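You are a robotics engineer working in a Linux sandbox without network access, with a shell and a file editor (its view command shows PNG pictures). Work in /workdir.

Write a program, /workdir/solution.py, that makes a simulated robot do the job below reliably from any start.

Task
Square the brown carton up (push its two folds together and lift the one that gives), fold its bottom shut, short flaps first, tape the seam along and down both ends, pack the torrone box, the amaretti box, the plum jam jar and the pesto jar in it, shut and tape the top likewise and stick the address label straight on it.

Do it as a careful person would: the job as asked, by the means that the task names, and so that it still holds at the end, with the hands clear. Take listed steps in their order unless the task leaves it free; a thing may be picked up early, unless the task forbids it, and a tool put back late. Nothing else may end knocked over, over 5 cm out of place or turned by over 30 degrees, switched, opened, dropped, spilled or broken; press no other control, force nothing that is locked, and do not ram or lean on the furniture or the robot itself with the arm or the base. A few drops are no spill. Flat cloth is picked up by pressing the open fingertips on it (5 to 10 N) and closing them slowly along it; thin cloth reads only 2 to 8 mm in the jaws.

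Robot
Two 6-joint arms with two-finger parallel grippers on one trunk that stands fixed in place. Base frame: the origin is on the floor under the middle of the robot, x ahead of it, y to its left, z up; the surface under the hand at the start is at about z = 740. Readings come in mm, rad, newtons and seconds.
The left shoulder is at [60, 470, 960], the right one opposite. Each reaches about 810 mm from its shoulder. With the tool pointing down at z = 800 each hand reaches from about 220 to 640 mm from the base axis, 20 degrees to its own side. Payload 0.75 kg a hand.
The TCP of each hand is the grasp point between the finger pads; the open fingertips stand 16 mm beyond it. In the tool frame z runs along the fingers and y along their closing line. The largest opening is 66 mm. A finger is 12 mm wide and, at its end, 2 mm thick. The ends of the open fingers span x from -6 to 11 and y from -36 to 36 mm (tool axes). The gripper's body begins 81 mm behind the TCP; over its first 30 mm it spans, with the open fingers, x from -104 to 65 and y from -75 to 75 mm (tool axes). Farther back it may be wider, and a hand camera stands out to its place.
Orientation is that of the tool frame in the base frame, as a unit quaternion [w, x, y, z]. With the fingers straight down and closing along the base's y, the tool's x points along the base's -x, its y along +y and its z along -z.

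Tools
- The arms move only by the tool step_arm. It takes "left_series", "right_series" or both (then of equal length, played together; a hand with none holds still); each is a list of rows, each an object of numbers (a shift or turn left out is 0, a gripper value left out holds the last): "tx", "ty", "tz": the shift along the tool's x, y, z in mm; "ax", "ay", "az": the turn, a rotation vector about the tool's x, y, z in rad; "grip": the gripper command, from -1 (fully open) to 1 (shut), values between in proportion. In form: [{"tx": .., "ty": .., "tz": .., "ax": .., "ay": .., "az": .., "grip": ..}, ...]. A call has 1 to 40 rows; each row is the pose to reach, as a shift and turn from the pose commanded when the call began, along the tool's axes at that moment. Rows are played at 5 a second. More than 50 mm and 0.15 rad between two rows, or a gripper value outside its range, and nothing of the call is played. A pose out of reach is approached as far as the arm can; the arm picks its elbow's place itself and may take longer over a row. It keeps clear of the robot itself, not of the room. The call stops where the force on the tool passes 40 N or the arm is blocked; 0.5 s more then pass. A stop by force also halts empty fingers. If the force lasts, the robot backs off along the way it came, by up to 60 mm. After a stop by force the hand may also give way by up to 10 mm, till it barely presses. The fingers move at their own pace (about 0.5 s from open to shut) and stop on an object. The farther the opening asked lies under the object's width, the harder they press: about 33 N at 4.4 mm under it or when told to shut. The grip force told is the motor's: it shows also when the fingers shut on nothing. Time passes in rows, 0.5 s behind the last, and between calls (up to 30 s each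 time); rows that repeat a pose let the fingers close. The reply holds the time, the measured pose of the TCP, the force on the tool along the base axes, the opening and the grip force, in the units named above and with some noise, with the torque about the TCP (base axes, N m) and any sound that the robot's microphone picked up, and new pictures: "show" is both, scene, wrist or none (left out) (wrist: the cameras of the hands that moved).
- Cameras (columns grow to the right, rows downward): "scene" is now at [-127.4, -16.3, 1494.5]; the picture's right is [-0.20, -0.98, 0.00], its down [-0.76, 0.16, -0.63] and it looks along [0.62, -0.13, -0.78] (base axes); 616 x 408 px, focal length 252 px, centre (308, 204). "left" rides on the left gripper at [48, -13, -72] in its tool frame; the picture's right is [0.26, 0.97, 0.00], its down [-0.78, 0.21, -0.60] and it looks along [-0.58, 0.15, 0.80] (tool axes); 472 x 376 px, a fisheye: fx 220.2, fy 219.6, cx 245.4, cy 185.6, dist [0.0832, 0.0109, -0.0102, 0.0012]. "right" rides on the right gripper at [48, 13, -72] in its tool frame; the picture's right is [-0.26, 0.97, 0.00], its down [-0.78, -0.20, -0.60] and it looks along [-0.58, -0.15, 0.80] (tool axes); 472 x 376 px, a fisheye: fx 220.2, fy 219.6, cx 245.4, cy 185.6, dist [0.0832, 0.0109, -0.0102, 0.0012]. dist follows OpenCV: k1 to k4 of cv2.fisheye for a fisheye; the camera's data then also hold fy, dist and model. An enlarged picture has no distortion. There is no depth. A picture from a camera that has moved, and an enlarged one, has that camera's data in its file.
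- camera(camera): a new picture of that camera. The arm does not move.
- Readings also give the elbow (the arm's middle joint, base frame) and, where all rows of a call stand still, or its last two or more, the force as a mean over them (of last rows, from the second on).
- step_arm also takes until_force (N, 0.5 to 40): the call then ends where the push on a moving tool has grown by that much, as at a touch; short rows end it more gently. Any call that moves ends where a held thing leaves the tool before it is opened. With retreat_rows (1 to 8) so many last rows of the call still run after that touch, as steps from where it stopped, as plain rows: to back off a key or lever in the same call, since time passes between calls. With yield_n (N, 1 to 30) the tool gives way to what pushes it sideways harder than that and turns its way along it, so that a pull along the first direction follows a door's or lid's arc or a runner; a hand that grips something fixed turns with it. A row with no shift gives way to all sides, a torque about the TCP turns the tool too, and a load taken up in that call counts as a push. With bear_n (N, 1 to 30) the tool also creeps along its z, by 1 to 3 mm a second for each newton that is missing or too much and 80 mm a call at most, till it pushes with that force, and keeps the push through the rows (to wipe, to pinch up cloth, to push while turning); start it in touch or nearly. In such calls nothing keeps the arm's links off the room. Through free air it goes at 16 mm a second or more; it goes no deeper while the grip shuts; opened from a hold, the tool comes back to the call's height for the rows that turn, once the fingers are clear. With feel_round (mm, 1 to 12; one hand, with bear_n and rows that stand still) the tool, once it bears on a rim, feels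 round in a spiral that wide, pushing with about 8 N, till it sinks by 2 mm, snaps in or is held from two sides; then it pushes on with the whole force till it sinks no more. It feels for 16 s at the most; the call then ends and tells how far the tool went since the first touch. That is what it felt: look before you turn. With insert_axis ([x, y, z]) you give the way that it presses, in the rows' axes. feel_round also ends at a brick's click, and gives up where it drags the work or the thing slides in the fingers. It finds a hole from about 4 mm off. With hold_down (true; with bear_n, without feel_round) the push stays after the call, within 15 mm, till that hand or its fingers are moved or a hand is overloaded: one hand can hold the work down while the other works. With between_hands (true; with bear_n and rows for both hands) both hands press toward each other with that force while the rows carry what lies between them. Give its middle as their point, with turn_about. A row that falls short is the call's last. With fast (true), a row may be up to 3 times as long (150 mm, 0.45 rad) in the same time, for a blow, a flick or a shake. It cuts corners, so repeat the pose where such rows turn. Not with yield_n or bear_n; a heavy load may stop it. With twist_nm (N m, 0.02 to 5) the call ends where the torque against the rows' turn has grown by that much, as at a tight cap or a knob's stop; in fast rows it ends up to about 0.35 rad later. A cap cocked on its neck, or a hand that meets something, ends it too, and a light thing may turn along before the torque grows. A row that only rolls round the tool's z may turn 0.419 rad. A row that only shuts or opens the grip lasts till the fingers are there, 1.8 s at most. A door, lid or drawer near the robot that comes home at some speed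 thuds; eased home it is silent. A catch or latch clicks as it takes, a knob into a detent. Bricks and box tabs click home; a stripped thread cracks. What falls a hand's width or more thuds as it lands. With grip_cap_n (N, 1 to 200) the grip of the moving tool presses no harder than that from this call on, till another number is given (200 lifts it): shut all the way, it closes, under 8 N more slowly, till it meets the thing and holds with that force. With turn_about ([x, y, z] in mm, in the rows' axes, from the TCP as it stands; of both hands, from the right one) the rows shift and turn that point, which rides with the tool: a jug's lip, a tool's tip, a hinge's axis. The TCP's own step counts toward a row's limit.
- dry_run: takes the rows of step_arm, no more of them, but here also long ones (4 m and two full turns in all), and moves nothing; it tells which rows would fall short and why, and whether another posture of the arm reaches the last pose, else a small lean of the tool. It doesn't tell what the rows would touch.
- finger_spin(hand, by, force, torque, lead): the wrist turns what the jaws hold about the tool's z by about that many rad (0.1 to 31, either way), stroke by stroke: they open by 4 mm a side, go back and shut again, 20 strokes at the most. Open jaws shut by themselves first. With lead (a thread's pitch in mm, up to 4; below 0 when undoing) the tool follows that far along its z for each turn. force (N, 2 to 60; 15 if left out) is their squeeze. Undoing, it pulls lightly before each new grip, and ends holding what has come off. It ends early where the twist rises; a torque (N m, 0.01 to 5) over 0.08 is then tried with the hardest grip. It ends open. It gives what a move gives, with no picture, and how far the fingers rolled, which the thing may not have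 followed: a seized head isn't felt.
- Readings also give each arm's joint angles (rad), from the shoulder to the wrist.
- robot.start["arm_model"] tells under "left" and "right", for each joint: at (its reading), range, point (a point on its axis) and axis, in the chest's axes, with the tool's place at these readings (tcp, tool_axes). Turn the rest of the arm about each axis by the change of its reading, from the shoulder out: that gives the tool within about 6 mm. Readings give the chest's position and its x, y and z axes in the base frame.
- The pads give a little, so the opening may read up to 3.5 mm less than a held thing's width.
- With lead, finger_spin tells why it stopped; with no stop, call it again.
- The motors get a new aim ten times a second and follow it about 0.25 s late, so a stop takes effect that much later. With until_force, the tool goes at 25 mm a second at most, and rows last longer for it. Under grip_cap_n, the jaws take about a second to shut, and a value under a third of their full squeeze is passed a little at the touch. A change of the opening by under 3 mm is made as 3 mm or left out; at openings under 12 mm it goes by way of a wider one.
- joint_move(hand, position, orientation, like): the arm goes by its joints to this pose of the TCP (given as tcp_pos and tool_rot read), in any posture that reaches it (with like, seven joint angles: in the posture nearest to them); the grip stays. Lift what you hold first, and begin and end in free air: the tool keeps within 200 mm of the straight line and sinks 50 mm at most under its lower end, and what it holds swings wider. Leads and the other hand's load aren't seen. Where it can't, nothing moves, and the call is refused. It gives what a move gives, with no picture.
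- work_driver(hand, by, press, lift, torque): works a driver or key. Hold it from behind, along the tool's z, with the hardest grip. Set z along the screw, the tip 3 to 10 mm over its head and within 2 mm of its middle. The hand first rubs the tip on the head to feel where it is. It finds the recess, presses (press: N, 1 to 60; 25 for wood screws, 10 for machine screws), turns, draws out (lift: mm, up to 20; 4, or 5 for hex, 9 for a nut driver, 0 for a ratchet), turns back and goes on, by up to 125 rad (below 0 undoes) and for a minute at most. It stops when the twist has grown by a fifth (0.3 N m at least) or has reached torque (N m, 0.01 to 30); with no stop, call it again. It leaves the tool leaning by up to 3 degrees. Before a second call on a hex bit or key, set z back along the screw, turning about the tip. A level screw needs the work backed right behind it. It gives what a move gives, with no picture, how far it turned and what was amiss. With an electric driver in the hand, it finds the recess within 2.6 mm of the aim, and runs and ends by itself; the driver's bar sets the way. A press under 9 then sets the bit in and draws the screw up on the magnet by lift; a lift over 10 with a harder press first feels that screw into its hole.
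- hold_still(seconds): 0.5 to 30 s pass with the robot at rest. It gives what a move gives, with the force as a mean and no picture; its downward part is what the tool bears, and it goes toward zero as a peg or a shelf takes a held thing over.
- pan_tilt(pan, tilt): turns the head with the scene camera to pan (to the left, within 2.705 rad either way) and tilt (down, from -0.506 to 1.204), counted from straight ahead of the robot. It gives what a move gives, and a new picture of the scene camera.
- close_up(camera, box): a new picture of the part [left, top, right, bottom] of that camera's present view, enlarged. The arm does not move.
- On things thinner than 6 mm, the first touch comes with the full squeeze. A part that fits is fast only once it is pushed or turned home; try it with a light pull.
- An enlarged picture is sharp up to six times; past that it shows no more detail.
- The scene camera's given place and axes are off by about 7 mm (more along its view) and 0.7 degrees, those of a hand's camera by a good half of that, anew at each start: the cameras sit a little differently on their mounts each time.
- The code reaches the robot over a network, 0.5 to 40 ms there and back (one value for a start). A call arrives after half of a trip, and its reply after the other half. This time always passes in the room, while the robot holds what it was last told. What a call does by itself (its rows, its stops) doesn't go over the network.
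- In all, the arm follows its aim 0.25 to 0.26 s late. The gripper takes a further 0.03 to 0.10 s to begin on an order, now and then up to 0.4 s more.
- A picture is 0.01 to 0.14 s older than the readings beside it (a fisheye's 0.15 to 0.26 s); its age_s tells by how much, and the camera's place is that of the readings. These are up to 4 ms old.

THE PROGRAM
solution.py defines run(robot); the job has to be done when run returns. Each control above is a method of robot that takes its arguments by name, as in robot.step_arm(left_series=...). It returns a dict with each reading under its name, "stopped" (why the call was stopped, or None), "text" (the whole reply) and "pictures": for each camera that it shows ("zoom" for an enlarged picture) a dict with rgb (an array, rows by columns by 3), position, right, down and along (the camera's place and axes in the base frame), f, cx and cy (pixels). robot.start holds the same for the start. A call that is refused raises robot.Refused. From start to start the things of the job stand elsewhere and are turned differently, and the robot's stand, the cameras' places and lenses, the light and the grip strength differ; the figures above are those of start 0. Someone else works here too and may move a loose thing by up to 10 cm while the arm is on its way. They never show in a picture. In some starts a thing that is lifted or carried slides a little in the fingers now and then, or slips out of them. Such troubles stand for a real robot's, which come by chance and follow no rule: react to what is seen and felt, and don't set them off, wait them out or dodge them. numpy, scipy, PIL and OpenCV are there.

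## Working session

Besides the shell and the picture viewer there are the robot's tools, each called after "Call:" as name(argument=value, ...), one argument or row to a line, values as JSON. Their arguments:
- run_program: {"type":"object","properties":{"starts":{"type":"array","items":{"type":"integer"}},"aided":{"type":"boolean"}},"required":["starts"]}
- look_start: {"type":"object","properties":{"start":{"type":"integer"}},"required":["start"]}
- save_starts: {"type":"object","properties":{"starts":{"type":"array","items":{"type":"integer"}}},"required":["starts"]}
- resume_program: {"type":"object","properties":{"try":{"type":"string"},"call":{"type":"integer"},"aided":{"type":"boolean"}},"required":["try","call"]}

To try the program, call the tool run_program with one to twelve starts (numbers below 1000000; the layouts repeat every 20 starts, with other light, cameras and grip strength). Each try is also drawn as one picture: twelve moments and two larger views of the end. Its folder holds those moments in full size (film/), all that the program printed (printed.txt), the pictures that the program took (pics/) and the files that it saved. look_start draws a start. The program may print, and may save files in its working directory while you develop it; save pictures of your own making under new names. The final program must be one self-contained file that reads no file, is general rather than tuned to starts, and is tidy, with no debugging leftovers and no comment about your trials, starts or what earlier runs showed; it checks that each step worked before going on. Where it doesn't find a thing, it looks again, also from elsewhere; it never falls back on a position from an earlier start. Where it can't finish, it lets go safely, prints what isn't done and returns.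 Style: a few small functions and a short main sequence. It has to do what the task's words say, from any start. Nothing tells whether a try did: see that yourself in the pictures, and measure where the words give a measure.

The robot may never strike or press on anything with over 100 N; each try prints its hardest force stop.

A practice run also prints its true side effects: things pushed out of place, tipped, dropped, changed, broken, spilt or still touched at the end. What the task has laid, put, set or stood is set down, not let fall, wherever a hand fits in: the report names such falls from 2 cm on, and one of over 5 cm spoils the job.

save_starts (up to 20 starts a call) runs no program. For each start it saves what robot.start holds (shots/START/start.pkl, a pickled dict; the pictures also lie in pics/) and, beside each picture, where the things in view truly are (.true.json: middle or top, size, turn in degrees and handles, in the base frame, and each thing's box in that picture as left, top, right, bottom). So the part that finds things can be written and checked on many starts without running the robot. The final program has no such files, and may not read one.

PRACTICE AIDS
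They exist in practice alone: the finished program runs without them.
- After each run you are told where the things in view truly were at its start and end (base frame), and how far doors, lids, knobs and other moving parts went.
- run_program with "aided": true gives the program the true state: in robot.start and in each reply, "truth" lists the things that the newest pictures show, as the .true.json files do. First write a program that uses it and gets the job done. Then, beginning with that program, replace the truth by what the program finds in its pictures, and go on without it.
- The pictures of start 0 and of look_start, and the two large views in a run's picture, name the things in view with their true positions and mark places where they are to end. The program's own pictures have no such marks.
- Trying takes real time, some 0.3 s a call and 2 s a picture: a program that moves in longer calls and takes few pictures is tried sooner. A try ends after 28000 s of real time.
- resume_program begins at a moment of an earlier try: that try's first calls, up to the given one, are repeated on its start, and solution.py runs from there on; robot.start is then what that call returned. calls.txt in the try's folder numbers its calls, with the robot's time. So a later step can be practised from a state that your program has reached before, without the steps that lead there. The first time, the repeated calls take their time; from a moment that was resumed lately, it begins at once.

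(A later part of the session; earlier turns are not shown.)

```bash
cd /workdir; cat src/p6.py src/p7.py
```

```text
# ----------------------------------------------------------------------------------------------------- the survey

ARM_ERRORS = vec(1.2, 0.6, 0.6, 4, 2.5, 1.5, 5, 5, 4, 0.5, 0.5, 3, 3, 6, 0.3, 0.3, 0.3)
HEAD_ERRORS = vec(4, 4, 14, 0.5, 0.5, 0.5)


def viewpoints(rig, arm, target, count):
    """Postures, as unlike as possible, in which the hand's camera looks at the target."""
    options = []
    low, high = (-70, -70, -180, 0, -180, 270), (70, 70, 180, 55, 180, 470)
    for x, y, side, slant, roll, back in np.random.default_rng(0).uniform(low, high, (900, 6)):
        pose = at(*target + (x, y, 0)) @ rz(side) @ ry(slant) @ DOWN @ rz(roll) @ at(z=-back) @ ry(17) @ at(-45, 0, 88)
        if len(options) < 5 * count and pose[2, 3] > 900 and pose[0, 3] > 230:
            options += [q for q in arm.postures(pose) if q[4] > 0.3 and abs(q[3]) < 1.8 and arm.slack(q) > 0.3
                        and rig.clearance(arm, [q], rig.obstacles()) > 50]
    check(options, f'the {arm.name} hand has no place to look from')
    chosen = [arm.q]
    for _ in range(count):
        chosen.append(max(options, key=lambda q: norm((q - chosen) * (3, 2, 2, 1.5, 1.5, 0.7), axis=1).min()))
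    return sorted(chosen[1:], key=lambda q: q[5])


def gather_views(rig):
    """Pictures of the flat carton: both halves from the head, and many from each hand, with its arm and joints."""
    points = corners(rig.carton.solid(rig.carton.x))
    along = apply(inv(rig.carton.pose), points)[:, 1]
    views = [(None, None, rig.zoom(points[half], 40)) for half in (along > -125, along < -35)]
    for arm in rig.arms:
        for q in viewpoints(rig, arm, points.mean(0), 12):
            rig.travel_to(arm, q)
            views.append((arm, arm.q, rig.hand_view(arm)))
        rig.rest(arm)
    return views


def calibrate(rig, views):
    """Fits the errors of both arms and of all cameras, so that the views agree on where the carton lies."""
    carton = rig.carton

    def unpack(x):
        errors = {None: x[3:9], rig.left: x[9:26], rig.right: x[26:]}
        fixes = [arm.camera_fix(q, errors[arm]) if arm else rig.head_fix(errors[None]) for arm, q, _ in views]
        return carton.solid(np.r_[x[:3], carton.x[3:]]), [fix @ view[2].told for fix, view in zip(fixes, views)]

    def misses(x):
        parts, poses = unpack(x)
        return 2 * np.concatenate([plane_misses(pose, parts, *planes) for pose, planes in zip(poses, found)])

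    x = prior = np.r_[carton.x[:3], np.zeros(40)]
    for reach in (32, 20, 10, 5, 3):
        parts, poses = unpack(x)
        for (_, _, picture), pose in zip(views, poses):
            picture.pose = pose
        found = [edge_planes(view[2], parts, reach, carton.style._replace(inner_reach=0)) for view in views]
        x = robust_solve(misses, x, prior, np.r_[30, 30, 5, HEAD_ERRORS, ARM_ERRORS, ARM_ERRORS], reach / 2)
    carton.x[:3], rig.head_errors, rig.left.errors, rig.right.errors = np.split(x, (3, 9, 26))
    agreeing = [np.sum(np.abs(plane_misses(pose, parts, *planes)) < 2) > 40 for pose, planes in zip(poses, found)]
    check(np.mean(agreeing) > 0.9, 'the views of the flat carton do not agree')


def table_edges(rig):
    """x of the table's near edge, as far as the trunk lets it be seen, and y of its right and left edges."""
    picture, xs, ys = rig.overview(), span(180, 330, 3), span(-1100, 700, 4)
    near = xs[np.argmax(is_table(picture.from_above(xs, span(-650, 340, 6))).mean(1) > 0.3)]
    seen = ys[is_table(picture.from_above(span(290, 620, 6), ys)).mean(0) > 0.3]
    return near if near > 238 else 195, seen[0], seen[-1]


def tell_jars_apart(rig):
    """The plum jam has a golden lid, the pesto a silver one; the rim shows it even where the top glares."""
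    def rim_warmth(x):
        rim = apply(spot(*x[:3]), [apply(rz(turn), (22, 0, 54)) for turn in span(0, 350, 10)])
        return np.nanmean(warmth(rig.zoom(rim, 50).colours(rim[None])))

    plum, pesto = rig.goods[2:]
    pesto.x, plum.x = sorted((plum.x, pesto.x), key=rim_warmth)


def choose_places(rig):
    """Where to open, pack and tape the carton: on the table, near the robot and within reach of both arms."""
    x = np.clip(rig.edges[0] + 95, 325, 355)
    rig.opening_place = spot(x + 5, min(-170, rig.label.x[1] - 280))
    rig.packing_place = spot(x, 38 - 0.6 * (360 - x))
    rig.taping_place = spot(np.clip(rig.edges[0] + 120, 335, 380), -204, 34)


def survey(rig):
    rig.rest()
    rig.turn_head(*HEAD)
    rig.find(rig.carton)
    rig.find(rig.leaflet)
    calibrate(rig, gather_views(rig))
    check(rig.find(rig.carton) < 5, 'the carton was moved while it was measured')


def find_things(rig):
    rig.edges = table_edges(rig)
    for thing in (rig.leaflet, rig.gun, rig.label, *rig.goods):
        rig.find(thing)
    tell_jars_apart(rig)
    rig.gun_home = rig.gun.x
    choose_places(rig)


# ---------------------------------------------------------------------------------------------- making up the carton

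WIDEST_ROLL = 207                                        # beyond it the hands' cameras would touch the table


def haul(rig, hand_at, goal):
    """Slides the carton to the goal with hands that press on it."""
    way = [blend(rig.carton.pose, goal, share) for share in span(0, 1, 0.25)]
    rig.play(rig.both(lambda side: [hand_at(place, side) for place in way]), speed=70, turn=20, touch=True)
    rig.carton.put(goal)


def near_enough(pose, goal, shift=12, turn=4):
    return np.all(norm(difference(pose, goal), axis=1) < (shift, turn))


def at_fold(pose, side, y, z, lean=None):
    """A hand with the edges of its fingertips at this point of the lying carton, leaning away from it."""
    return pose @ at(-5, y, z) @ rx(lean or (-30 if side > 0 else 35)) @ SIDEWAYS @ at(-5 * side)


def on_flat(place, side, z=0.0):
    """A hand that presses on the flat carton near one of its folds."""
    return at(*apply(place, (0, 165 * side - 80, z + 7.5 - side))) @ rz(15) @ rx(-35 * side) @ rz(-90 * side) @ DOWN


def slide_flat(rig):
    """Slides the flat carton to where there is room to open it."""
    carton, goal = rig.carton, rig.opening_place
    rig.grip(rig.arms, 0)
    for _ in range(4):
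        rig.find(carton)
        if near_enough(carton.pose, goal):
            return
        rig.travel(rig.both(lambda side: [on_flat(place, side, z)
                                          for place, z in ((carton.pose, 60), (carton.pose, 0), (goal, 0))]))
        if rig.find(carton) < 15:
            rig.reach(rig.both(lambda side: [on_flat(carton.pose, side, 16)]))
            rig.play(rig.both(lambda side: [on_flat(carton.pose, side)]), speed=30, touch=True)
            haul(rig, on_flat, goal)
            lag = at(*np.mean([(arm.aim - arm.pose)[:2, 3] for arm in rig.arms], 0))
            rig.play({arm: [lag @ arm.aim] for arm in rig.arms}, speed=50, touch=True)
            rig.play({arm: [at(z=5) @ arm.pose, at(y=70 * arm.side, z=60) @ arm.pose] for arm in rig.arms})
    raise Trouble('the flat carton does not slide into place')


def pop_open(rig):
    """Pushes the two folds together and lifts the right one till the walls stand upright."""
    carton, left, right = rig.carton, rig.left, rig.right

    def arc(angle, radius=156):
        return at_fold(pose, -1, -111 - radius * np.cos(np.radians(angle)), 3.5 + radius * np.sin(np.radians(angle)))

    def beside(z):
        return rig.both(lambda side: [at_fold(pose, side, 124 if side > 0 else -285, z)])

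    def gives(z):
        rig.reach({left: beside(8)[left], right: beside(16)[right]})
        rig.reach({right: beside(z)[right]}, speed=20)
        rig.play({left: [at_fold(carton.pose, 1, 110, 4)], right: [at_fold(pose, -1, -265, z)]}, speed=20, touch=True)
        rig.play({right: [at_fold(pose, -1, *point) for point in ((-261, 20), (-255, 35), (-245, 55), (-235, 75))]},
                 speed=25, touch=True)
        if apply(inv(pose) @ right.pose, (-5, 0, 0))[1] < -244:
            return True
        rig.play({left: beside(8)[left], right: beside(60)[right]})
        return False

    flat = carton.x[3] < 12
    if flat:
        carton.stance, carton.x[3] = 'flat', 2
        slide_flat(rig)
    pose = carton.pose
    rig.grip(rig.arms, 56)
    rig.travel({left: beside(70)[left] + beside(5)[left], right: beside(70)[right] + [arc(0), arc(90)]})
    check(rig.find(carton) < 15, 'the carton was moved')
    pose = carton.pose
    rig.reach(beside(25))
    rig.play(beside(1), speed=30, touch=True)
    pose = at(z=right.pose[2, 3] - beside(5.5)[right][0][2, 3]) @ pose
    carton.stance = 'lying'
    if flat:
        check(any(map(gives, (7, 9, 5.5, 11))), 'the right fold does not give')
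    else:
        rig.play({left: [at_fold(carton.pose, 1, 120, 5)], right: [arc(4)]}, speed=50, touch=True)
    rig.play({left: [at_fold(carton.pose, 1, 117, 5)], right: [arc(35)]}, speed=50, touch=True)
    rig.play({right: [arc(angle) for angle in span(45, 90, 9)]}, speed=50, touch=True)
    rig.wait(14)
    rig.play({right: [arc(angle) for angle in (78, 68, 58)] + [arc(45, 165), arc(30, 200)]}, speed=80)
    rig.play({left: [at_fold(pose, 1, 130, 15), at_fold(pose, 1, 190, 90)], right: [arc(28, 215), arc(35, 260)]})


def astride_corner(pose, angle, press):
    """A hand with one finger on the right wall, which stands at this angle, and the other pressing on the top."""
    lean, tilt = np.interp(angle, (30, 55, 90, 140), (66, 45, 45, 20)), np.radians(angle)
    z = 7 + WIDTH * np.sin(tilt) - 36 * np.sin(np.radians(lean))
    y = -LENGTH / 2 - CARD / np.sin(tilt) - (z - CARD) / np.tan(tilt)
    return pose @ at(0, y, z - press) @ rx(lean) @ DOWN @ at(y=18)


def overbend(rig):
    """Bends the walls well past upright, so that they spring back no farther than that."""
    carton, left, right = rig.carton, rig.left, rig.right

    def stop(y, z):
        return at_fold(carton.pose, 1, y, z, -39)

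    def sweep_over(first, last):
        return [astride_corner(carton.pose, angle, np.interp(angle, (75, 95, 115, 140), (-3, 12, 11, 4)))
                for angle in span(first, last, 8)]

    def beside(gap):
        return astride_corner(carton.pose, carton.x[3], -3) @ at(z=-gap) @ at(y=-4)

    rig.grip([left], 56)
    rig.grip([right], 36)
    rig.travel({left: [stop(180, 80), stop(117, 5)], right: [beside(90), *sweep_over(carton.x[3], 140)]})
    check(rig.find(carton) < 15, 'the carton was moved')
    rig.reach({left: [stop(126, 12)], right: [beside(35)]})
    rig.play({left: [stop(115, 4)], right: [beside(0)]}, speed=40, touch=True)
    rig.play({right: sweep_over(carton.x[3], 99)}, speed=50, touch=True)
    rig.wait(8)
    rig.play({left: [stop(140, 18), stop(300, 170)]})
    rig.play({right: sweep_over(105, 140)}, speed=40, touch=True)
    rig.wait(6)
    rig.play({right: [astride_corner(carton.pose, angle, press) for angle, press in ((125, 0), (110, -6), (95, -45))]},
             speed=50)
    rig.play({right: [at(y=-170) @ right.pose]})


def square_up(rig):
    carton = rig.carton
    rig.find(carton)
    if carton.x[3] < 32:
        pop_open(rig)
        rig.find(carton)
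    check(carton.x[3] >= 32, 'the carton stays flat')
    if carton.x[3] < 68:
        overbend(rig)
        rig.find(carton)
    check(carton.x[3] > 68, 'the walls fall back')


def clasp(axis, side, gap):
    """A level hand that presses on an end wall of the carton."""
    return axis @ axes((1, 0, 0), (0, 0, side), (0, -side, 0), (0, side * gap, 0))


def raised(axis):
    return at(z=TABLE + 195 - axis[2, 3]) @ axis


def rolling(start, goal, angle, side):
    """The way of a hand that helps to lift the carton by its axis, roll it away from the robot and set it down."""
    carry = [start, *(raised(start) @ ry(turn) for turn in span(0, angle, 45)),
             raised(goal) @ ry(angle), goal @ ry(angle)]
    return ([at(z=70) @ clasp(start, side, 175), clasp(start, side, 145)], [clasp(axis, side, 107) for axis in carry],
            [clasp(carry[-1], side, 145), at(z=70) @ clasp(carry[-1], side, 175)])


def tilt_in_hands(rig, goal):
    """By how much the carton, held over the goal, has turned between the hands; 0 unless that shows clearly."""
    carton, hidden_by = rig.carton, [*TRUNK, *rig.left.parts(), *rig.right.parts()]

    def shape(x):
        held = raised(goal) @ at(*x[:3]) @ turned(*x[3:]) @ inv(goal)
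        return [part._replace(pose=held @ part.pose) for part in carton.solid(carton.x)]

    picture = rig.zoom(corners(shape(np.zeros(6))), 60)
    x, share = max((fit(shape, vec(0, 0, 0, 0, tilt, 0), vec(8, 8, 8, 1, 8, 2), [picture], carton.style, hidden_by)
                    for tilt in span(-48, 48, 12)), key=lambda option: option[1])
    return x[4] if share > 0.6 and abs(x[4]) > 10 else 0


def roll_over(rig, start_of, goal, angle, width, stance, walls):
    """Takes the carton between the hands, rolls it into another stance and stands it at the packing place."""
    carton = rig.carton
    rig.grip(rig.arms, width)
    rig.travel(rig.both(lambda side: sum(rolling(start_of(), goal, angle, side), [])))
    check(rig.find(carton) < 15, 'the carton was moved')
    start = start_of()
    ways = rig.both(partial(rolling, start, goal, angle))
    rig.reach({arm: way[0] for arm, way in ways.items()})
    rig.play({arm: way[1][:1] for arm, way in ways.items()}, speed=40, touch=True)
    check(distance(rig.left.pose, rig.right.pose) > 225, 'the hands do not hold the carton')
    rig.play({arm: way[1][1:-1] for arm, way in ways.items()}, speed=90, touch=True)
    carton.stance, carton.x[3:], carton.strips = stance, (walls, 0, 0, 0, 0), 0
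    carton.put(rig.packing_place)
    ways = rig.both(partial(rolling, start, goal, min(angle - tilt_in_hands(rig, goal), WIDEST_ROLL)))
    rig.play({arm: way[1][-2:] for arm, way in ways.items()}, speed=90, touch=True)
    rig.play({arm: way[2] for arm, way in ways.items()}, speed=90)


def stand_on_head(rig):
    """Stands the opened carton on its top flaps."""
    carton = rig.carton
    if carton.stance == 'lying':
        roll_over(rig, lambda: carton.pose @ at(y=-80 * np.cos(np.radians(carton.x[3])), z=110),
                  rig.packing_place @ at(27, 0, 134), 90, 66, 'inverted', 89)
    rig.find(carton)


def turning_goal(rig):
    return rig.packing_place @ at(z=82)


def turn_upright(rig):
    carton = rig.carton
    if carton.stance == 'inverted':
        shift_carton(rig, rig.packing_place)
        roll_over(rig, lambda: carton.pose @ at(z=110), turning_goal(rig), 180, 32, 'upright', 180 - carton.x[3])
    rig.find(carton)


def astride_edge(carton, diagonal, place, side, gap=-2, z=0):
    """An open hand astride an upright edge of the standing carton, on one of its diagonals."""
    edge = apply(rz(carton.x[3]), (0, -diagonal * (WIDTH / 2 + CARD), 0)) + (0, LENGTH / 2 + CARD, 0)
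    return (place @ at(*side * edge) @ rz(-45 * diagonal) @ at(0, side * (gap - 29.5), 95 + z) @ rx(-47 * side)
            @ rz(-90 * side) @ DOWN)


def on_end_wall(place, side, gap=-2, z=0):
    """A level hand on an end wall of the upright carton, where long flaps that stand outward leave it room."""
    return clasp(place @ at(z=82 + z) @ ry(180), side, 112 + gap)


def shift_carton(rig, goal, slack=14):
    """Slides the standing carton to another place, held by two opposite edges or walls; if need be in stages."""
    carton = rig.carton

    def ways(stage, hold):
        return rig.both(lambda side: [hold(carton.pose, side, 50, 60), hold(carton.pose, side),
                                      hold(stage, side), hold(stage, side, 50, 60)])

    for _ in range(5):
        rig.find(carton)
        if near_enough(carton.pose, goal, slack, slack / 2.8):
            return
        spread = min(carton.x[4:]) < -20
        holds = [on_end_wall] if spread else [partial(astride_edge, carton, diagonal) for diagonal in (1, -1)]
        rig.grip(rig.arms, 32 if spread else 66)
        options = product((blend(carton.pose, goal, share) for share in (1, 0.5, 0.25)), holds)
        stage, hold = next((option for option in options if rig.room(ways(*option), carton) > -5), (None, None))
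        check(hold, 'the hands cannot get hold of the carton')
        rig.travel(ways(stage, hold))
        if rig.find(carton) < 15:
            rig.reach(rig.both(lambda side: [hold(carton.pose, side, 25)]))
            rig.play(rig.both(lambda side: [hold(carton.pose, side)]), speed=40, touch=True)
            haul(rig, hold, stage)
            rig.play(rig.both(lambda side: [hold(stage, side, 25), hold(stage, side, 50, 60)]), speed=90)
    raise Trouble('the carton does not slide into place')


def at_flap(carton, wall, angle, radius, off, turn):
    """A hand turned so, its tip this far off the outside of a flap; beside the edge of one that stands outward."""
    _, height, frame = carton.walls(carton.x)[wall]
    edge = frame @ at(z=height) @ rx(-angle) @ at(z=FLAP) @ rx(min(angle, 0) if off > 0 else 0)
    return at(*apply(edge, (0, -off, radius - FLAP))) @ rz(carton.x[2]) @ turn @ DOWN


def astride_short(carton, side, angle, off):
    """An open hand astride an end wall, with its inner finger on the short flap."""
    lean = np.interp(angle, (0, 90, 135, 160), (32, 25, 22, 12))
    return at_flap(carton, LEFT if side > 0 else RIGHT, angle, 46, off, rx(-side * lean)) @ at(y=side * 34)


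def at_short(carton, side, angle, off):
    return at_flap(carton, LEFT if side > 0 else RIGHT, angle, 60, off, rx(-side * 12))


def at_long(carton, side, angle, off):
    """The left hand works the near flap and the right hand the far one, so that their pushes cancel."""
    if side > 0:
        return at_flap(carton, NEAR, angle, 62, off, at(y=-30) @ ry(-19) @ rx(-np.interp(angle, (-20, 50), (12, 35))))
    shift, lean = np.interp(angle, (-60, 0), (-45, -30)), np.interp(angle, (-60, 0), (52, 40))
    return at_flap(carton, FAR, angle, 62, off, at(y=shift) @ ry(4) @ rx(lean))


def bend(rig, walls, hand_at, width, off, end, rest):
    """Bends two opposite flaps together to the angle end, and keeps them there till their creases have set."""
    carton, way = rig.carton, np.sign(off)

    def paths(side):
        begin = way * min(way * carton.x[4:][walls]) - way * 5
        first = hand_at(carton, side, begin, off + way * 14)
        last = hand_at(carton, side, rest - way * 25, off + way * 10)
        return ([at(y=side * 70, z=65) @ first, at(y=side * 20, z=35) @ first, first],
                [hand_at(carton, side, angle, off) for angle in span(begin, end, 15)],
                [hand_at(carton, side, angle, off + way * 3) for angle in span(end, rest - way * 25, 15)[1:]]
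                + [at(z=45) @ last, at(y=side * 130, z=80) @ last])

    rig.find(carton)
    if min(carton.x[4:][[LEFT, RIGHT]]) > -25:
        shift_carton(rig, rig.packing_place, 25)
    rig.grip(rig.arms, width)
    rig.travel(rig.both(lambda side: sum(paths(side), [])))
    check(rig.find(carton) < 15, 'the carton was moved')
    ways = rig.both(paths)
    rig.reach({arm: way[0] for arm, way in ways.items()})
    carton.x[4:][walls], carton.loose = rest, walls
    rig.push({arm: way[1] for arm, way in ways.items()}, speed=60)
    rig.wait(13)
    rig.play({arm: way[2] for arm, way in ways.items()}, speed=100)
    rig.find(carton)
    check(min(way * carton.x[4:][walls]) > way * rest - 22, 'the flaps spring back')


def fold_short_flaps(rig):
    bend(rig, [LEFT, RIGHT], astride_short, width=66, off=2.75, end=166, rest=96)


def fold_long_flaps(rig):
    bend(rig, [NEAR, FAR], at_long, width=0, off=5, end=102, rest=49)


def spread_long_flaps(rig):
    """The top flaps are bent outward, so that a hand can reach into the carton."""
    bend(rig, [NEAR, FAR], at_long, width=0, off=-5, end=-112, rest=-61)


def spread_short_flaps(rig):
    bend(rig, [LEFT, RIGHT], at_short, width=0, off=-4, end=-112, rest=-63)
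```

```bash
cd /workdir; cat src/p8.py
```

```text
# ------------------------------------------------------------------------------------------------ goods and tools

HOVER = at(z=75)


def surface_points(parts, step=22):
    return np.concatenate([apply(pose, grid(*(span(-size, size, step) for size in half))) for pose, half, _ in parts])


def work_points(rig):
    """Points that the carton and the hands will pass before the goods are packed."""
    flats = [blend(rig.carton.pose, rig.opening_place, share) for share in span(0, 1, 0.34)]
    room = [block(flat, (-140, 140), (-278, 118), (10, 10)) for flat in flats]
    room.append(block(rig.packing_place, (-155, 155), (-200, 190), (20, 20)))
    hands = []
    for side in (-1, 1):
        hands += [on_flat(flat, side) for flat in flats]
        hands += [at_fold(rig.opening_place, side, 135 if side > 0 else -300, 5)]
        hands += [clasp(axis, side, gap) for gap in (107, 150)
                  for axis in (rig.opening_place @ at(z=110), turning_goal(rig) @ ry(180))]
    return np.concatenate([surface_points(room), *(apply(hand, hand_points(60)) for hand in hands)])


def lifted_way(rig, thing, goal):
    """The poses of the thing on its way to the goal, as low as the other things allow; None where they bar it."""
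    own = apply(inv(thing.pose), surface_points(thing.solid(thing.x), 28))
    for height in (2, 12) if thing is rig.gun else (14, 50, 78, 95):
        way = [at(z=height) @ blend(thing.pose, goal, share) for share in span(0, 1, 0.05)]
        room = [gaps(apply(pose, own), rig.solids(thing)).min() for pose in way]
        if min(room) > 8:
            return way
    return way if min(room) > min(room[0], 8) - 3 else None


def roomiest(rig, arm, paths, *spared):
    """The first path along which the arm has enough room, or else the one with the most; and that room."""
    best = -np.inf, None
    for path in paths:
        best = max(best, (rig.room({arm: path}, *spared), path), key=lambda option: option[0])
        if best[0] > 14:
            break
    return best


def take(rig, arm, thing, path):
    """Takes hold of the thing at the second pose of the path, looking again on the way down from the first."""
    before = thing.pose
    rig.grip([arm], 66 if thing.fallen else thing.opening)
    rig.travel({arm: path})
    for height in (35, 0):
        check(thing.fallen or rig.look_near(thing, thing.x, arm) and near_enough(thing.pose, before, 15, 10),
              f'the {thing.name} was moved')
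        grasp = thing.pose @ inv(before) @ path[1]
        rig.reach({arm: [at(z=height) @ grasp]}, speed=70)
    rig.grip([arm], 0, thing.squeeze)
    check(abs(arm.width + 1 - thing.thickness) < 4.5, f'the {thing.name} is not in the fingers')
    arm.held, arm.way, arm.load = thing, [grasp], apply(inv(arm.pose), surface_points(thing.solid(thing.x), 40))
    return grasp


def release(rig, arm, width):
    arm.held, arm.load, arm.mass = None, np.zeros((0, 3)), 0.0
    rig.grip([arm], width)


def carry(rig, arm, thing, path):
    """Takes the thing up and sets it down again at the last pose but one."""
    grasp = take(rig, arm, thing, path)
    arm.mass = 0 if thing is rig.gun else thing.mass
    arm.way += [at(z=path[2][2, 3] - path[1][2, 3]) @ grasp, *path[3:-2]]
    rig.play({arm: arm.way[1:2]}, speed=90)
    rig.reach({arm: path[3:-2]}, speed=130)
    rig.reach({arm: [at(z=min(8, path[-3][2, 3] - path[-2][2, 3])) @ path[-2]]}, speed=90)
    rig.play({arm: [path[-2]]}, speed=25, touch=True)
    check(arm.holds, f'the {thing.name} slipped out')
    release(rig, arm, min(66, thing.thickness + 10))
    rig.play({arm: [path[-1]]}, speed=110)


def put_back(rig, arm):
    """Takes what the hand holds back along its way, and sets it down where it was taken up."""
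    nearest = np.argmin([distance(arm.pose, pose) for pose in arm.way])
    rig.play({arm: [*arm.way[nearest:0:-1], at(z=8) @ arm.way[0]]}, speed=110)
    rig.play({arm: [at(z=-1.5) @ arm.way[0]]}, speed=25, touch=True)
    release(rig, arm, arm.held.opening)


def move_to(rig, arm, thing, goals):
    """Moves the thing into the first of these states that the hand can take it to."""
    for x in goals:
        start, goal = thing.pose, thing.pose_of(x)
        way = lifted_way(rig, thing, goal)
        poses = way and [HOVER @ start, start, way[0], way[-1], at(z=-1.5) @ goal, HOVER @ goal]
        room, path = roomiest(rig, arm, ([pose @ grasp for pose in poses] for grasp in thing.grasps(False) if way), thing)
        if room > -5:
            carry(rig, arm, thing, path)
            thing.x = x
            check(rig.look_near(thing, x, arm), f'the {thing.name} is not where it was set down')
            return
    raise Trouble(f'the {thing.name} cannot be moved out of the way')


def grasping_room(rig, arm, thing, pose):
    return roomiest(rig, arm, ([HOVER @ pose @ grasp, pose @ grasp] for grasp in thing.grasps(False)), thing)[0]


def draw_out(rig, arm, thing):
    """Where there is no room for the fingers beside a thing, slides it clear with the fingertips on its top."""
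    def clear(goal):
        parts = thing.solid(np.r_[goal[:2, 3], thing.x[2:]])
        return gaps(surface_points(parts), rig.solids(thing)).min() > 6 and grasping_room(rig, arm, thing, goal) > 14

    def path(turn):
        tips = at(z=thing.size[2]) @ rz(turn) @ DOWN
        start, end = thing.pose @ tips, goal @ tips
        return [HOVER @ start, at(z=10) @ start, at(z=-6) @ start, at(z=-6) @ end, HOVER @ end]

    if grasping_room(rig, arm, thing, thing.pose) > 4:
        return
    goals = (thing.pose @ rz(turn) @ at(y=shift) @ rz(-turn)
             for shift, turn in grid((35, 50, 70), (0, 180, 45, 135, -45, -135)))
    goal = next(filter(clear, goals), None)
    check(goal is not None, f'there is no room for the fingers beside the {thing.name}')
    rig.grip([arm], 0.3 * thing.size[0])
    way = roomiest(rig, arm, map(path, (90, -90)), thing)[1]
    rig.travel({arm: way})
    rig.reach({arm: way[1:2]})
    rig.play({arm: way[2:4]}, speed=30, touch=True)
    rig.play({arm: way[4:]})
    thing.put(goal)
    check(rig.look_near(thing, thing.x, arm), f'the {thing.name} did not slide along')


def stands_clear(rig, thing, x, busy, margin):
    """Whether the thing would be on the table in this state, clear of the busy points and of the other things."""
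    parts, (near, right, left) = thing.solid(x), rig.edges
    points = corners(parts)
    return (points[:, 0].min() > near - 20 + margin and right + margin < points[:, 1].min()
            and points[:, 1].max() < left - 1.5 * margin and gaps(busy, parts).min() > margin
            and gaps(surface_points(parts), rig.solids(thing)).min() > 2 * margin)


def set_aside(rig, thing, busy):
    """Stands one of the goods where it is clear of the work and easy to take up, unless it stands so already."""
    arm = rig.left
    flaps = [block(rig.packing_place, (-158, 158), (-120, 120), (105, 150)),
             block(rig.packing_place, (-82, 82), (-193, 193), (105, 145))]

    def waits_well(x, margin=14):
        hands = (thing.pose_of(x) @ grasp for grasp in thing.grasps(True))
        return stands_clear(rig, thing, x, busy, margin) and any(
            rig.room({arm: [at(z=172) @ hand, hand]}, thing, also=flaps) > margin for hand in hands)

    rig.find(thing)
    places = grid(span(250, 580, 15), span(190, 460, 15), *(([0], [0]) if isinstance(thing, Jar) else ([0, 90],)))
    if thing.fallen:
        stand_up(rig, arm, thing, list(islice(filter(waits_well, sorted(
            places, key=lambda x: norm(x[:2] - thing.x[:2]))), 4)))
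    if not waits_well(thing.x, 6):
        draw_out(rig, arm, thing)
        move_to(rig, arm, thing, filter(waits_well, sorted(places, key=lambda x: -x[1] - 0.3 * x[0])))


def stand_up(rig, arm, jar, places):
    """Stands a fallen jar up again; where the hand has no room for that, lays it down another way first."""
    goals = [np.r_[x[:2], yaw, tilt] for tilt in (0, 90) for x in places for yaw in (90, 0, -90, 180)]
    for _ in range(2):
        if jar.fallen:
            move_to(rig, arm, jar, goals)
    check(not jar.fallen, f'the {jar.name} lies on its side')


def drag_gun(rig, goals):
    """Drags the gun into one of these states; where it has no room to turn on the way, in stages."""
    gun = rig.gun
    for _ in range(4):
        move_to(rig, rig.right, gun, (x + (0, 0, share * wrapped(gun.x[2] - x[2]), 0)
                                      for share in (0, 0.5, 1) for x in goals))
        if any(near_enough(gun.pose, gun.pose_of(x), 25, 15) for x in goals):
            return
    raise Trouble('the tape gun cannot be dragged clear')


def turning_over(gun, x):
    """Ways of the hand that hang the gun from the end of its handle, turn it round and lay it down on its plate."""
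    def arc(resting, turn, top, lean):
        nose = spot(*apply(gun.frame(np.r_[x[:3], resting]), (10, HANDLE[1, 3], 0))[:2], x[2])
        return [nose @ ry(share * top) @ at(-265, 0, 18) @ ry(-share * (top + lean)) @ rz(turn) @ DOWN
                for share in np.linspace(0, 1, 10)]

    for turn, spin in product((0, 180), (180, -180)):
        up, down = arc(1, turn, 88, 0), arc(0, turn + 180, 72, 24)[::-1]
        start, end = at(z=25) @ up[-1], at(z=40) @ down[0]
        over = at(*(end - start)[:3, 3]) @ start
        yield [HOVER @ up[0], *up, start, *(over @ rz(-spin * share) for share in (0, 0.4, 0.8)), end, *down]


def toppling(gun, x):
    """Ways of a shut hand that pushes the gun at the top of its roll, so that it tips from its edge onto its plate."""
    for turn in (0, 180):
        yield [spot(*x[:3]) @ at(0, y * gun.plate_side(x), z) @ rz(turn) @ DOWN
               for y, z in ((-60, 150), (-60, 92), (35, 92), (35, 150))]


def set_gun_right(rig, places):
    """Drags a fallen gun to where there is room to bring it back onto its plate, at one of these places."""
    arm, gun = rig.right, rig.gun
    side, pitch = gun.plate_side(gun.x), gun.resting(gun.x).pitch
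    ways = toppling if side else turning_over
    starts = (np.r_[apply(spot(*x[:3]), (0, -80 * side, 0))[:2], x[2] - side * pitch, gun.x[3]] for x in places)
    drag_gun(rig, [x for x in starts if stands_clear(rig, gun, x, corners(TRUNK), 10)
                   and roomiest(rig, arm, ways(gun, x), gun)[0] > 8])
    room, way = roomiest(rig, arm, ways(gun, gun.x), gun)
    check(room > -5, 'the tape gun cannot be set right')
    if side:
        rig.grip([arm], 0)
        rig.travel({arm: way})
        rig.play({arm: way[1:]}, speed=50)
    else:
        take(rig, arm, gun, way)
        for squeeze, part in ((9, way[2:11]), (gun.squeeze, way[11:17]), (9, [*way[17:], at(z=-2) @ way[-1]])):
            rig.grip([arm], 0, squeeze)
            rig.play({arm: part}, speed=60, touch=True)
        release(rig, arm, gun.opening)
        rig.play({arm: [HOVER @ arm.aim]}, speed=110)
    gun.dropped = True
    rig.rest(arm)
    rig.find(gun)
    check(not gun.fallen, 'the tape gun lies the wrong way up')


def park_gun(rig):
    """Lays the gun where it is clear of the work and easy to take up, unless it lies so already."""
    arm, gun = rig.right, rig.gun

    def waits_well(x, margin=14):
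        return stands_clear(rig, gun, x, rig.busy, margin) and rig.room(
            {arm: gun_pickup(rig, x + (margin, 0, -margin / 3, 0))}, gun) > margin

    def places():
        return list(filter(waits_well, sorted(grid(span(430, 550, 30), span(-860, -520, 20), (0, 15), [0]),
                                              key=lambda x: norm(x - gun.x))))

    rig.find(gun)
    if gun.fallen:
        set_gun_right(rig, places())
    if not waits_well(gun.x, 6):
        drag_gun(rig, places())


def make_room(rig):
    """Sets the gun aside, and then the goods: the boxes first, unless something is in the way of the fingers."""
    waiting = sorted(rig.goods, key=lambda thing: (isinstance(thing, Jar), thing.x[0]))
    rig.busy = work_points(rig)
    insist(rig, park_gun)
    while waiting:
        thing = max(waiting, key=lambda thing: min(5, grasping_room(rig, rig.left, thing, thing.pose)))
        insist(rig, set_aside, thing, rig.busy)
        waiting.remove(thing)


def pack(rig, thing, place):
    """Sets the thing down at a place in the carton; the fingers close along the seam."""
    arm, carton = rig.left, rig.carton

    def path(grasp, turn):
        hand = at(z=grasp[2, 3]) @ rz(turn) @ DOWN
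        start, entry, goal = thing.pose @ grasp, carton.pose @ at(y=90, z=172) @ hand, carton.pose @ place @ hand
        above = carton.pose @ at(place[0, 3], max(place[1, 3], -15), 125) @ hand
        return [HOVER @ start, start, at(z=172) @ start, entry, above, at(z=-1.5) @ goal, above]

    def best_way():
        ways = (path(*choice) for choice in product(thing.grasps(True), (0, 180)))
        ways = (way for way in ways if all(rig.room({arm: part}, thing) > -8 for part in (way[1:3], way[4:6])))
        return roomiest(rig, arm, ways, thing, carton)

    rig.rest(arm)
    rig.find(carton)
    rig.find(thing)
    if thing.fallen or best_way()[0] < -8:
        set_aside(rig, thing, corners(carton.solid(carton.x)))
    room, way = best_way()
    check(room > -8, f'the hand cannot take the {thing.name} into the carton')
    carry(rig, arm, thing, way)
    thing.x = None
    rig.play({arm: [way[3], at(y=140) @ way[3]]})


def push_to_end(rig, arm, box):
    """With the shut fingers of the hand on that side, pushes a packed box from its flap's edge to the end wall."""
    start, end = 28 - box.thickness / 2, LENGTH / 2 - box.thickness - 6
    rig.rest()
    rig.find(rig.carton)
    way = [rig.carton.pose @ at(y=y * arm.side, z=z) @ DOWN
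           for y, z in ((150, 190), (start, 175), (start, 28), (end, 28), (end - 10, 28))]
    rig.grip([arm], 0)
    rig.travel({arm: way})
    rig.reach({arm: way[1:3]}, speed=120)
    rig.play({arm: way[3:]}, speed=40, touch=True)
    rig.play({arm: way[1::-1]})
```

```bash
cd /workdir; cat src/p9.py
```

```text
# ------------------------------------------------------------------------------------------------ tape and label

UPRIGHT_GUN = axes((0, 0, -1), (0, -1, 0), (-1, 0, 0))
DROOP, HANG = 44, 68
LABEL_PLACE = at(40)


def lid_of(carton):
    """The middle of the shut carton's upper face."""
    return carton.middle(carton.x) @ at(z=LONG_WALL + CARD / 2)


def gun_in_hand(droop):
    return inv(rx(180)) @ ry(droop) @ inv(HANDLE)


def rolled(lid, y, z, lean):
    """The gun with its roller at this point over the seam, and its handle leaning ahead."""
    return lid @ at(0, y, z) @ rx(-lean) @ UPRIGHT_GUN


def tape_stroke(lid):
    """The gun's poses, leg by leg. The roller hops over the carton's edges, on which it would catch."""
    end = LENGTH / 2 + CARD
    legs = {'come': [(-end - 70, 30, -55), (-end - 35, -46, -62)],
            'up': [(-end + 3, -48, -62), (-end + 3, -28, -70), (-end + 3, -4, -70)],
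            'onto': [(-end - 16, -2, -68), (-end - 12, 22, -45), (-end + 11, 26, -3)],
            'half': [(-end + 11, 3, -3), (-15, 3, 0)],
            'along': [(-15, 3, 0), (end - 13, 3, 5)],
            'over': [(end - 6, 24, 25), (end + 18, 20, 50), (end + 22, -6, 66)],
            'down': [(end - 3, -6, 66), (end - 3, -52, 66)],
            'cut': [(end + 2, -52, 40)],
            'leave': [(end + 45, -45, 40), (end + 45, 50, 30)],
            'back': [(end - 30, 60, 10), (-end - 70, 60, -20)]}
    return {name: [rolled(lid, *point) for point in leg] for name, leg in legs.items()}


def holding_flaps(lid, z):
    return lid @ at(0, 80, z) @ rx(-38) @ rz(-90) @ DOWN


def holding_side(lid, z):
    return lid @ at(60, 65, z) @ ry(38) @ rx(-34) @ DOWN


def gun_rise(gun, first, last):
    """The way of the hand while the gun tips over its nose: upright till the gun droops enough, then tipping too."""
    nose, grip = at(10, 0, -29), inv(gun.in_hand)
    point, droop = at(*grip[:3, 3]), np.degrees(np.arcsin(gun.in_hand[2, 0]))
    return [gun.frame(gun.x) @ at(-4 * max(0, angle - droop)) @ nose @ ry(angle) @ inv(nose)
            @ point @ ry(max(0, droop - angle)) @ inv(point) @ grip for angle in span(first, last, 8)]


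def gun_swing(gun, yaw):
    """The way of the hand that turns the hanging gun round, from its yaw on the table to that at the carton."""
    grip = inv(gun.in_hand)
    return [at(z=25) @ gun_rise(gun, HANG, HANG)[0]] + [
        at(445, -560, TABLE + 225) @ rz(gun.x[2] + share * (yaw + 180 - gun.x[2])) @ ry(HANG + 12 * share)
        @ at(*-grip[:3, 3]) @ grip for share in span(0.2, 1, 0.2)]


def load_gun(rig, in_hand):
    rig.gun.in_hand, rig.right.mass = in_hand, rig.gun.mass
    rig.right.load = surface_points(Gun.red_parts(in_hand) + Gun.dull_parts(in_hand), 55)


def gun_pickup(rig, x):
    """The way of the hand that takes the gun up from this place and turns it round."""
    gun = Gun()
    gun.x, gun.in_hand = x, gun_in_hand(DROOP)
    rise = gun_rise(gun, 0, HANG)
    return [HOVER @ rise[0], *rise, *gun_swing(gun, yaw_of(rig.taping_place))]


def take_gun(rig, onward):
    """Tips the gun up in a loose grip, then grips hard and lifts it hanging, so that its weight cannot turn it."""
    arm, gun = rig.right, rig.gun
    rig.find(gun)
    gun.in_hand = gun_in_hand(DROOP)
    take(rig, arm, gun, gun_pickup(rig, gun.x) + onward()[arm])
    rig.grip([arm], 0, 9)
    rig.play({arm: gun_rise(gun, 8, DROOP)}, speed=60, touch=True)
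    rig.grip([arm], 0)
    rig.play({arm: gun_rise(gun, DROOP, HANG)}, speed=60, turn=20, touch=True)
    load_gun(rig, gun.in_hand)
    rig.play({arm: gun_swing(gun, rig.carton.x[2]) + onward()[arm][:1]}, speed=110, turn=30)


def measure_gun(rig):
    """Finds how the gun sits in the hand."""
    arm, gun = rig.right, rig.gun

    def nudged(in_hand, x):
        return in_hand @ HANDLE @ at(*x[:3]) @ turned(*x[3:]) @ inv(HANDLE)

    def fitted(in_hand):
        for _ in range(2):
            hidden_by = arm.parts()[:-3] + Gun.dull_parts(arm.pose @ in_hand)
            x, share = fit(lambda x: Gun.red_parts(arm.pose @ nudged(in_hand, x)), np.zeros(6), vec(4, 1, 4, 1, 5, 2),
                           pictures, gun.style, hidden_by, (10, 6, 3, 2))
            in_hand = nudged(in_hand, x)
        return share, in_hand

    check(arm.holds, 'the tape gun slipped out')
    pictures = [rig.hand_view(arm), rig.zoom(corners(Gun.red_parts(arm.pose @ gun.in_hand)), 40)]
    share, in_hand = max(map(fitted, [gun.in_hand, *map(gun_in_hand, span(26, 62, 9))]), key=lambda option: option[0])
    check(share > 0.45, 'the tape gun is not as it should be in the hand')
    load_gun(rig, in_hand)


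def clear_gun(rig):
    """Takes the gun from anywhere at the carton up and back to its right end."""
    arm, in_hand, lid = rig.right, rig.gun.in_hand, lid_of(rig.carton)
    drawn = arm.pose @ in_hand @ at(-35)
    y = apply(inv(lid) @ drawn, (0, 0, 0))[1]
    way = [drawn, rolled(lid, np.clip(y, -190, 165), 50, np.clip(y / 5, -30, 30)), *tape_stroke(lid)['back'][-1:]]
    rig.play({arm: [pose @ inv(in_hand) for pose in way]}, speed=90)


def lay_gun_down(rig):
    arm, gun = rig.right, rig.gun
    swing = gun_swing(gun, rig.carton.x[2])
    nearest = np.argmin([norm(difference(arm.pose, pose)[1]) for pose in swing])
    rig.play({arm: swing[nearest::-1]}, speed=110, turn=30)
    rig.play({arm: gun_rise(gun, HANG, 0) + [at(z=-2) @ gun_rise(gun, 0, 0)[0]]}, speed=50, turn=20, touch=True)
    release(rig, arm, gun.opening)
    rig.play({arm: [HOVER @ arm.aim]}, speed=110)
    rig.rest(arm)


def tape_contrast(rig, picture, lid):
    """How much the middle differs in colour from the sides, down both ends and along the lid; 0 where it is hidden."""
    ends = [lid @ rz(turn) @ at(y=LENGTH / 2 + CARD) @ rx(-90) for turn in (0, 180)]
    stations = [end @ at(y=depth) for end in ends for depth in (16, 38)] + [lid @ at(y=y) for y in span(-100, 100, 25)]
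    patch = grid((-15, -11, -7, 7, 11, 15, -50, -43, -36, 36, 43, 50), span(-6, 6, 3), [1])
    points = np.concatenate([apply(station, patch) for station in stations])
    colours = np.log(picture.colours(points[None])[0] + 6)
    colours[first_hit(picture.eye, points, rig.left.parts() + rig.right.parts()) < 1] = np.nan
    middle, sides = colours.reshape(len(stations), 2, -1, 3).mean(2).swapaxes(0, 1)
    facing = [apply(inv(station), picture.eye)[2] > 20 for station in stations]
    return np.nan_to_num(np.abs(middle - sides).max(1)) * facing


def check_tape(rig):
    """Looks from the head and from the right hand whether the seam is shut, and taped along and down both ends."""
    carton, arm = rig.carton, rig.right
    rig.find(carton)
    lid, picture = lid_of(carton), rig.zoom(corners(carton.solid(carton.x)), 30)
    brightness = picture.colours(apply(lid, grid(span(-70, 70, 2), span(-80, 80, 10), [0]))[None]).sum(-1)
    check(np.mean(brightness < 0.4 * np.median(brightness)) < 0.025, 'the flaps have sprung open')
    contrast = tape_contrast(rig, picture, lid)
    rig.travel({arm: [lid @ at(-30, -205, 60) @ rz(-20) @ rx(54) @ SIDEWAYS]})
    contrast = np.maximum(contrast, tape_contrast(rig, rig.hand_view(arm), lid))
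    rig.rest(arm)
    check(np.sum(contrast < 0.035) < carton.strips, 'a stretch of the tape is missing')


def tape_seam(rig):
    """Runs the gun up the right end, along the seam and down the left end, while the left hand holds the carton."""
    carton, left, right = rig.carton, rig.left, rig.right

    def stroke(*legs):
        poses = tape_stroke(lid_of(carton))
        return {right: [pose @ inv(rig.gun.in_hand) for leg in legs or poses for pose in poses[leg]]}

    def roll(inward, lag, *legs):
        """Presses on till the roller lags so far behind its aim, wherever the card turns out to be, and rolls."""
        way, inward = stroke(*legs)[right], lid[:3, :3] @ inward
        rig.play({right: way[:1]}, speed=30, turn=20, touch=True)
        missing = lag - inward @ ((right.aim - right.pose) @ rig.gun.in_hand)[:3, 3]
        deeper = at(*inward * np.clip(missing, 0, 10))
        rig.play({right: [deeper @ way[0]]}, speed=30, touch=True)
        rig.play({right: [deeper @ pose for pose in way[1:]]}, speed=30, turn=20, touch=True)

    insist(rig, park_gun)
    carton.loose = [NEAR, FAR]
    shift_carton(rig, rig.taping_place)
    take_gun(rig, stroke)
    measure_gun(rig)
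    rig.grip([left], 66)
    rig.travel({left: [holding_flaps(lid_of(carton), z) for z in (95, -16)]})
    check(rig.find(carton) < 15, 'the carton was moved')
    rig.reach({left: [holding_flaps(lid_of(carton), 70)]})
    rig.play({left: [holding_flaps(lid_of(carton), -16)]}, speed=50, touch=True)
    carton.x[4:] = 90
    rig.find(carton)
    check(min(carton.x[4:]) > 82, 'the flaps are not shut')
    lid = lid_of(carton)
    rig.reach(stroke('come'))
    roll((0, 1, 0), 17, 'up')
    rig.reach(stroke('onto'), speed=50, turn=25)
    measure_gun(rig)
    roll((0, 0, -1), 14, 'half')
    rig.play({left: [holding_flaps(lid, 35)]})
    rig.grip([left], 0)
    rig.reach({left: [holding_side(lid, 25)]})
    rig.play({left: [holding_side(lid, -36)]}, speed=50, touch=True)
    roll((0, 0, -1), 14, 'along')
    rig.reach(stroke('over'), speed=50, turn=25)
    measure_gun(rig)
    rig.play({left: [lid @ at(y=12) @ inv(lid) @ left.aim]}, speed=50, touch=True)
    roll((0, -1, 0), 17, 'down', 'cut')
    rig.play(stroke('leave'), speed=90)
    rig.play({left: [holding_side(lid, 25), at(40, 120, 90) @ holding_side(lid, 25)]})
    rig.rest(left)
    rig.play(stroke('back'), speed=110)
    measure_gun(rig)
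    lay_gun_down(rig)
    carton.strips += 1
    check_tape(rig)


def pinching(pose, pitch):
    """A hand that points along the pose's x axis, this much downward, with one finger above the other."""
    return pose @ ry(pitch) @ axes((0, -1, 0), (0, 0, -1), (1, 0, 0))


def take_label(rig):
    arm, label = rig.left, rig.label

    def way(*points):
        return [pinching(label.pose @ at(x - 41, 0, LABEL_HEIGHT + z), 12) for x, z in points]

    rig.find(label)
    before = label.pose
    rig.grip([arm], 24)
    rig.travel({arm: way((-32, 110), (-30, 0), (0, 0), (0, 25), (-30, 160))})
    check(rig.look_near(label, label.x, arm) and near_enough(label.pose, before, 15, 10), 'the label was moved')
    rig.reach({arm: way((-30, 0))})
    rig.reach({arm: way((0, 0))}, speed=50)
    rig.grip([arm], 0)
    arm.held, arm.way = label, way((0, 0), (0, 25), (-30, 160))
    rig.play({arm: arm.way[1:]}, speed=60)


def on_feeder(rig):
    points = surface_points(rig.label.visible(rig.label.x), 6)
    return is_white(rig.zoom(points, 40).colours(points[None])).mean() > 0.3


def on_label(carton, y, z):
    """An open hand that presses on the label's place with both fingertips."""
    return lid_of(carton) @ LABEL_PLACE @ at(0, y, z) @ rx(15) @ SIDEWAYS


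def stick_label(rig):
    """Lays the label on a long flap from its free end on, and holds that end down while the fingers let go."""
    carton, left, right = rig.carton, rig.left, rig.right

    def laying(*points):
        return [pinching(lid_of(carton) @ LABEL_PLACE @ at(0, y, z) @ rz(-90), pitch) for y, z, pitch in points]

    shift_carton(rig, rig.taping_place, 30)
    take_label(rig)
    rig.grip([right], 36)
    rig.travel({left: laying((25, 110, 20), (41, 5, 28), (120, 80, 28)),
                right: [on_label(carton, -150, 110), on_label(carton, -45, -6)]})
    check(not on_feeder(rig), 'the label stayed on its feeder')
    rig.find(carton)
    rig.reach({left: laying((25, 75, 20))})
    rig.reach({left: laying((30, 45, 24))}, speed=30)
    rig.reach({left: laying((41, 6, 28))}, speed=30)
    rig.reach({right: [on_label(carton, -40, 20)]})
    rig.play({right: [on_label(carton, -40, -10)]}, speed=40, touch=True)
    release(rig, left, rig.label.opening)
    rig.play({left: laying((41, 9, 28), (85, 12, 28))}, speed=30)
    rig.play({left: laying((160, 80, 28))})
    rig.play({right: [on_label(carton, -40, 30), on_label(carton, -100, 120)]})


def press_label(rig):
    carton, arm = rig.carton, rig.right
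    rig.rest()
    shift_carton(rig, rig.taping_place, 30)
    rig.grip([arm], 36)
    rig.travel({arm: [on_label(carton, y, z) for y, z in ((-100, 110), (-45, -6), (48, -6))]})
    check(rig.find(carton) < 15, 'the carton was moved')
    for y in span(-40, 48, 22):
        rig.play({arm: [on_label(carton, y, 12), on_label(carton, y, -7), on_label(carton, y, 12)]},
                 speed=50, touch=True)
    rig.play({arm: [on_label(carton, 48, 40), on_label(carton, -100, 120)]})
    rig.rest(arm)
    check_label(rig)


def check_label(rig):
    def label(x):
        return [block(lid_of(rig.carton) @ LABEL_PLACE @ at(*x[:2]) @ rz(x[2]), (-38, 38), (-57, 57), (0, 0.2))]

    rig.find(rig.carton)
    x = np.zeros(3)
    x, share = fit(label, x, Thing.spread, [rig.zoom(corners(label(x)), 50)], Style(is_white, is_lit_card), [])
    check(share > 0.3 and abs(x[2]) < 6, 'the label does not lie straight on the carton')


def put_gun_back(rig):
    gun, home = rig.gun, rig.gun_home
    if gaps(surface_points(gun.solid(home)), rig.carton.solid(rig.carton.x)).min() < 40:
        shift_carton(rig, rig.packing_place)
    rig.find(gun)
    if not near_enough(gun.pose, gun.pose_of(home), 20, 10):
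        move_to(rig, rig.right, gun, (home + (0, 0, turn, 0) for turn in (0, 8, -8)))
    check(near_enough(gun.pose, gun.pose_of(home), 25, 15), 'the tape gun is not back in its place')
    rig.rest()


# ---------------------------------------------------------------------------------------------------------- the job

def empty_hand(rig, arm):
    if arm.holds and arm.held is rig.gun and arm.mass:
        if gaps(apply(arm.pose, arm.load), rig.carton.solid(rig.carton.x)).min() < 70:
            clear_gun(rig)
        lay_gun_down(rig)
    elif arm.holds:
        if arm.held is rig.label:
            rig.travel({arm: arm.way[::-1]})
        put_back(rig, arm)
    else:
        if arm.held:
            arm.held.dropped = True
        if arm.held is rig.gun:
            rig.gun.put(arm.pose)
        release(rig, arm, min(66, arm.width + 8))


def back_off(rig):
    """Sets down what the hands still hold, and takes them clear of the work."""
    for arm in rig.arms:
        with suppress(Trouble):
            empty_hand(rig, arm)
            ways = ([at(z=height) @ arm.pose @ at(z=-back) for height in (0, up)]
                    for up, back in ((90, 40), (40, 40), (0, 30), (30, 0)))
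            rig.play({arm: next((way for way in ways if arm.follow(way, arm.q) is not None), [arm.pose])}, speed=90)
    for arm in rig.arms:
        with suppress(Trouble):
            if not arm.held:
                rig.rest(arm)


def insist(rig, step, *arguments, tries=5):
    """Does the step; after a trouble backs off and tries again."""
    for left in reversed(range(tries)):
        try:
            check(not any(arm.held for arm in rig.arms), 'a hand cannot set down what it holds')
            return step(rig, *arguments)
        except Trouble:
            back_off(rig)
            if not left:
                raise


def job(rig):
    """The steps in their order. In the carton the low boxes go to the ends, where the short flaps dip in."""
    torrone, amaretti, plum, pesto = rig.goods
    return [('calibrate the arms and cameras', survey),
            ('find the things', find_things),
            ('make room to work', make_room),
            ('slide the flat carton clear', slide_flat),
            ('square the carton up', square_up),
            ('stand it on its head', stand_on_head),
            ('fold the short bottom flaps', fold_short_flaps),
            ('fold the long bottom flaps', fold_long_flaps),
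            ('tape the bottom', tape_seam),
            ('turn the carton upright', turn_upright),
            ('spread the long top flaps', spread_long_flaps),
            ('spread the short top flaps', spread_short_flaps),
            ('pack the torrone box', pack, torrone, at(0, -46, 7)),
            ('push it to the right end', push_to_end, rig.right, torrone),
            ('pack the amaretti box', pack, amaretti, at(0, 46, 7)),
            ('push it to the left end', push_to_end, rig.left, amaretti),
            ('pack the plum jam jar', pack, plum, at(38, -3, 3.5)),
            ('pack the pesto jar', pack, pesto, at(-38, -3, 3.5)),
            ('fold the short top flaps', fold_short_flaps),
            ('fold the long top flaps', fold_long_flaps),
            ('tape the top', tape_seam),
            ('stick the label on', stick_label),
            ('press it down', press_label),
            ('put the tape gun back', put_gun_back)]


def run(robot):
    rig = Rig(robot)
    steps = job(rig)
    for done, (_, step, *arguments) in enumerate(steps):
        try:
            insist(rig, step, *arguments)
        except Trouble as trouble:
            print(f'Stopped, as {trouble}. Not done: ' + '; '.join(name for name, *_ in steps[done:]) + '.')
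            return
    print('The carton is packed, taped and labelled.')
```

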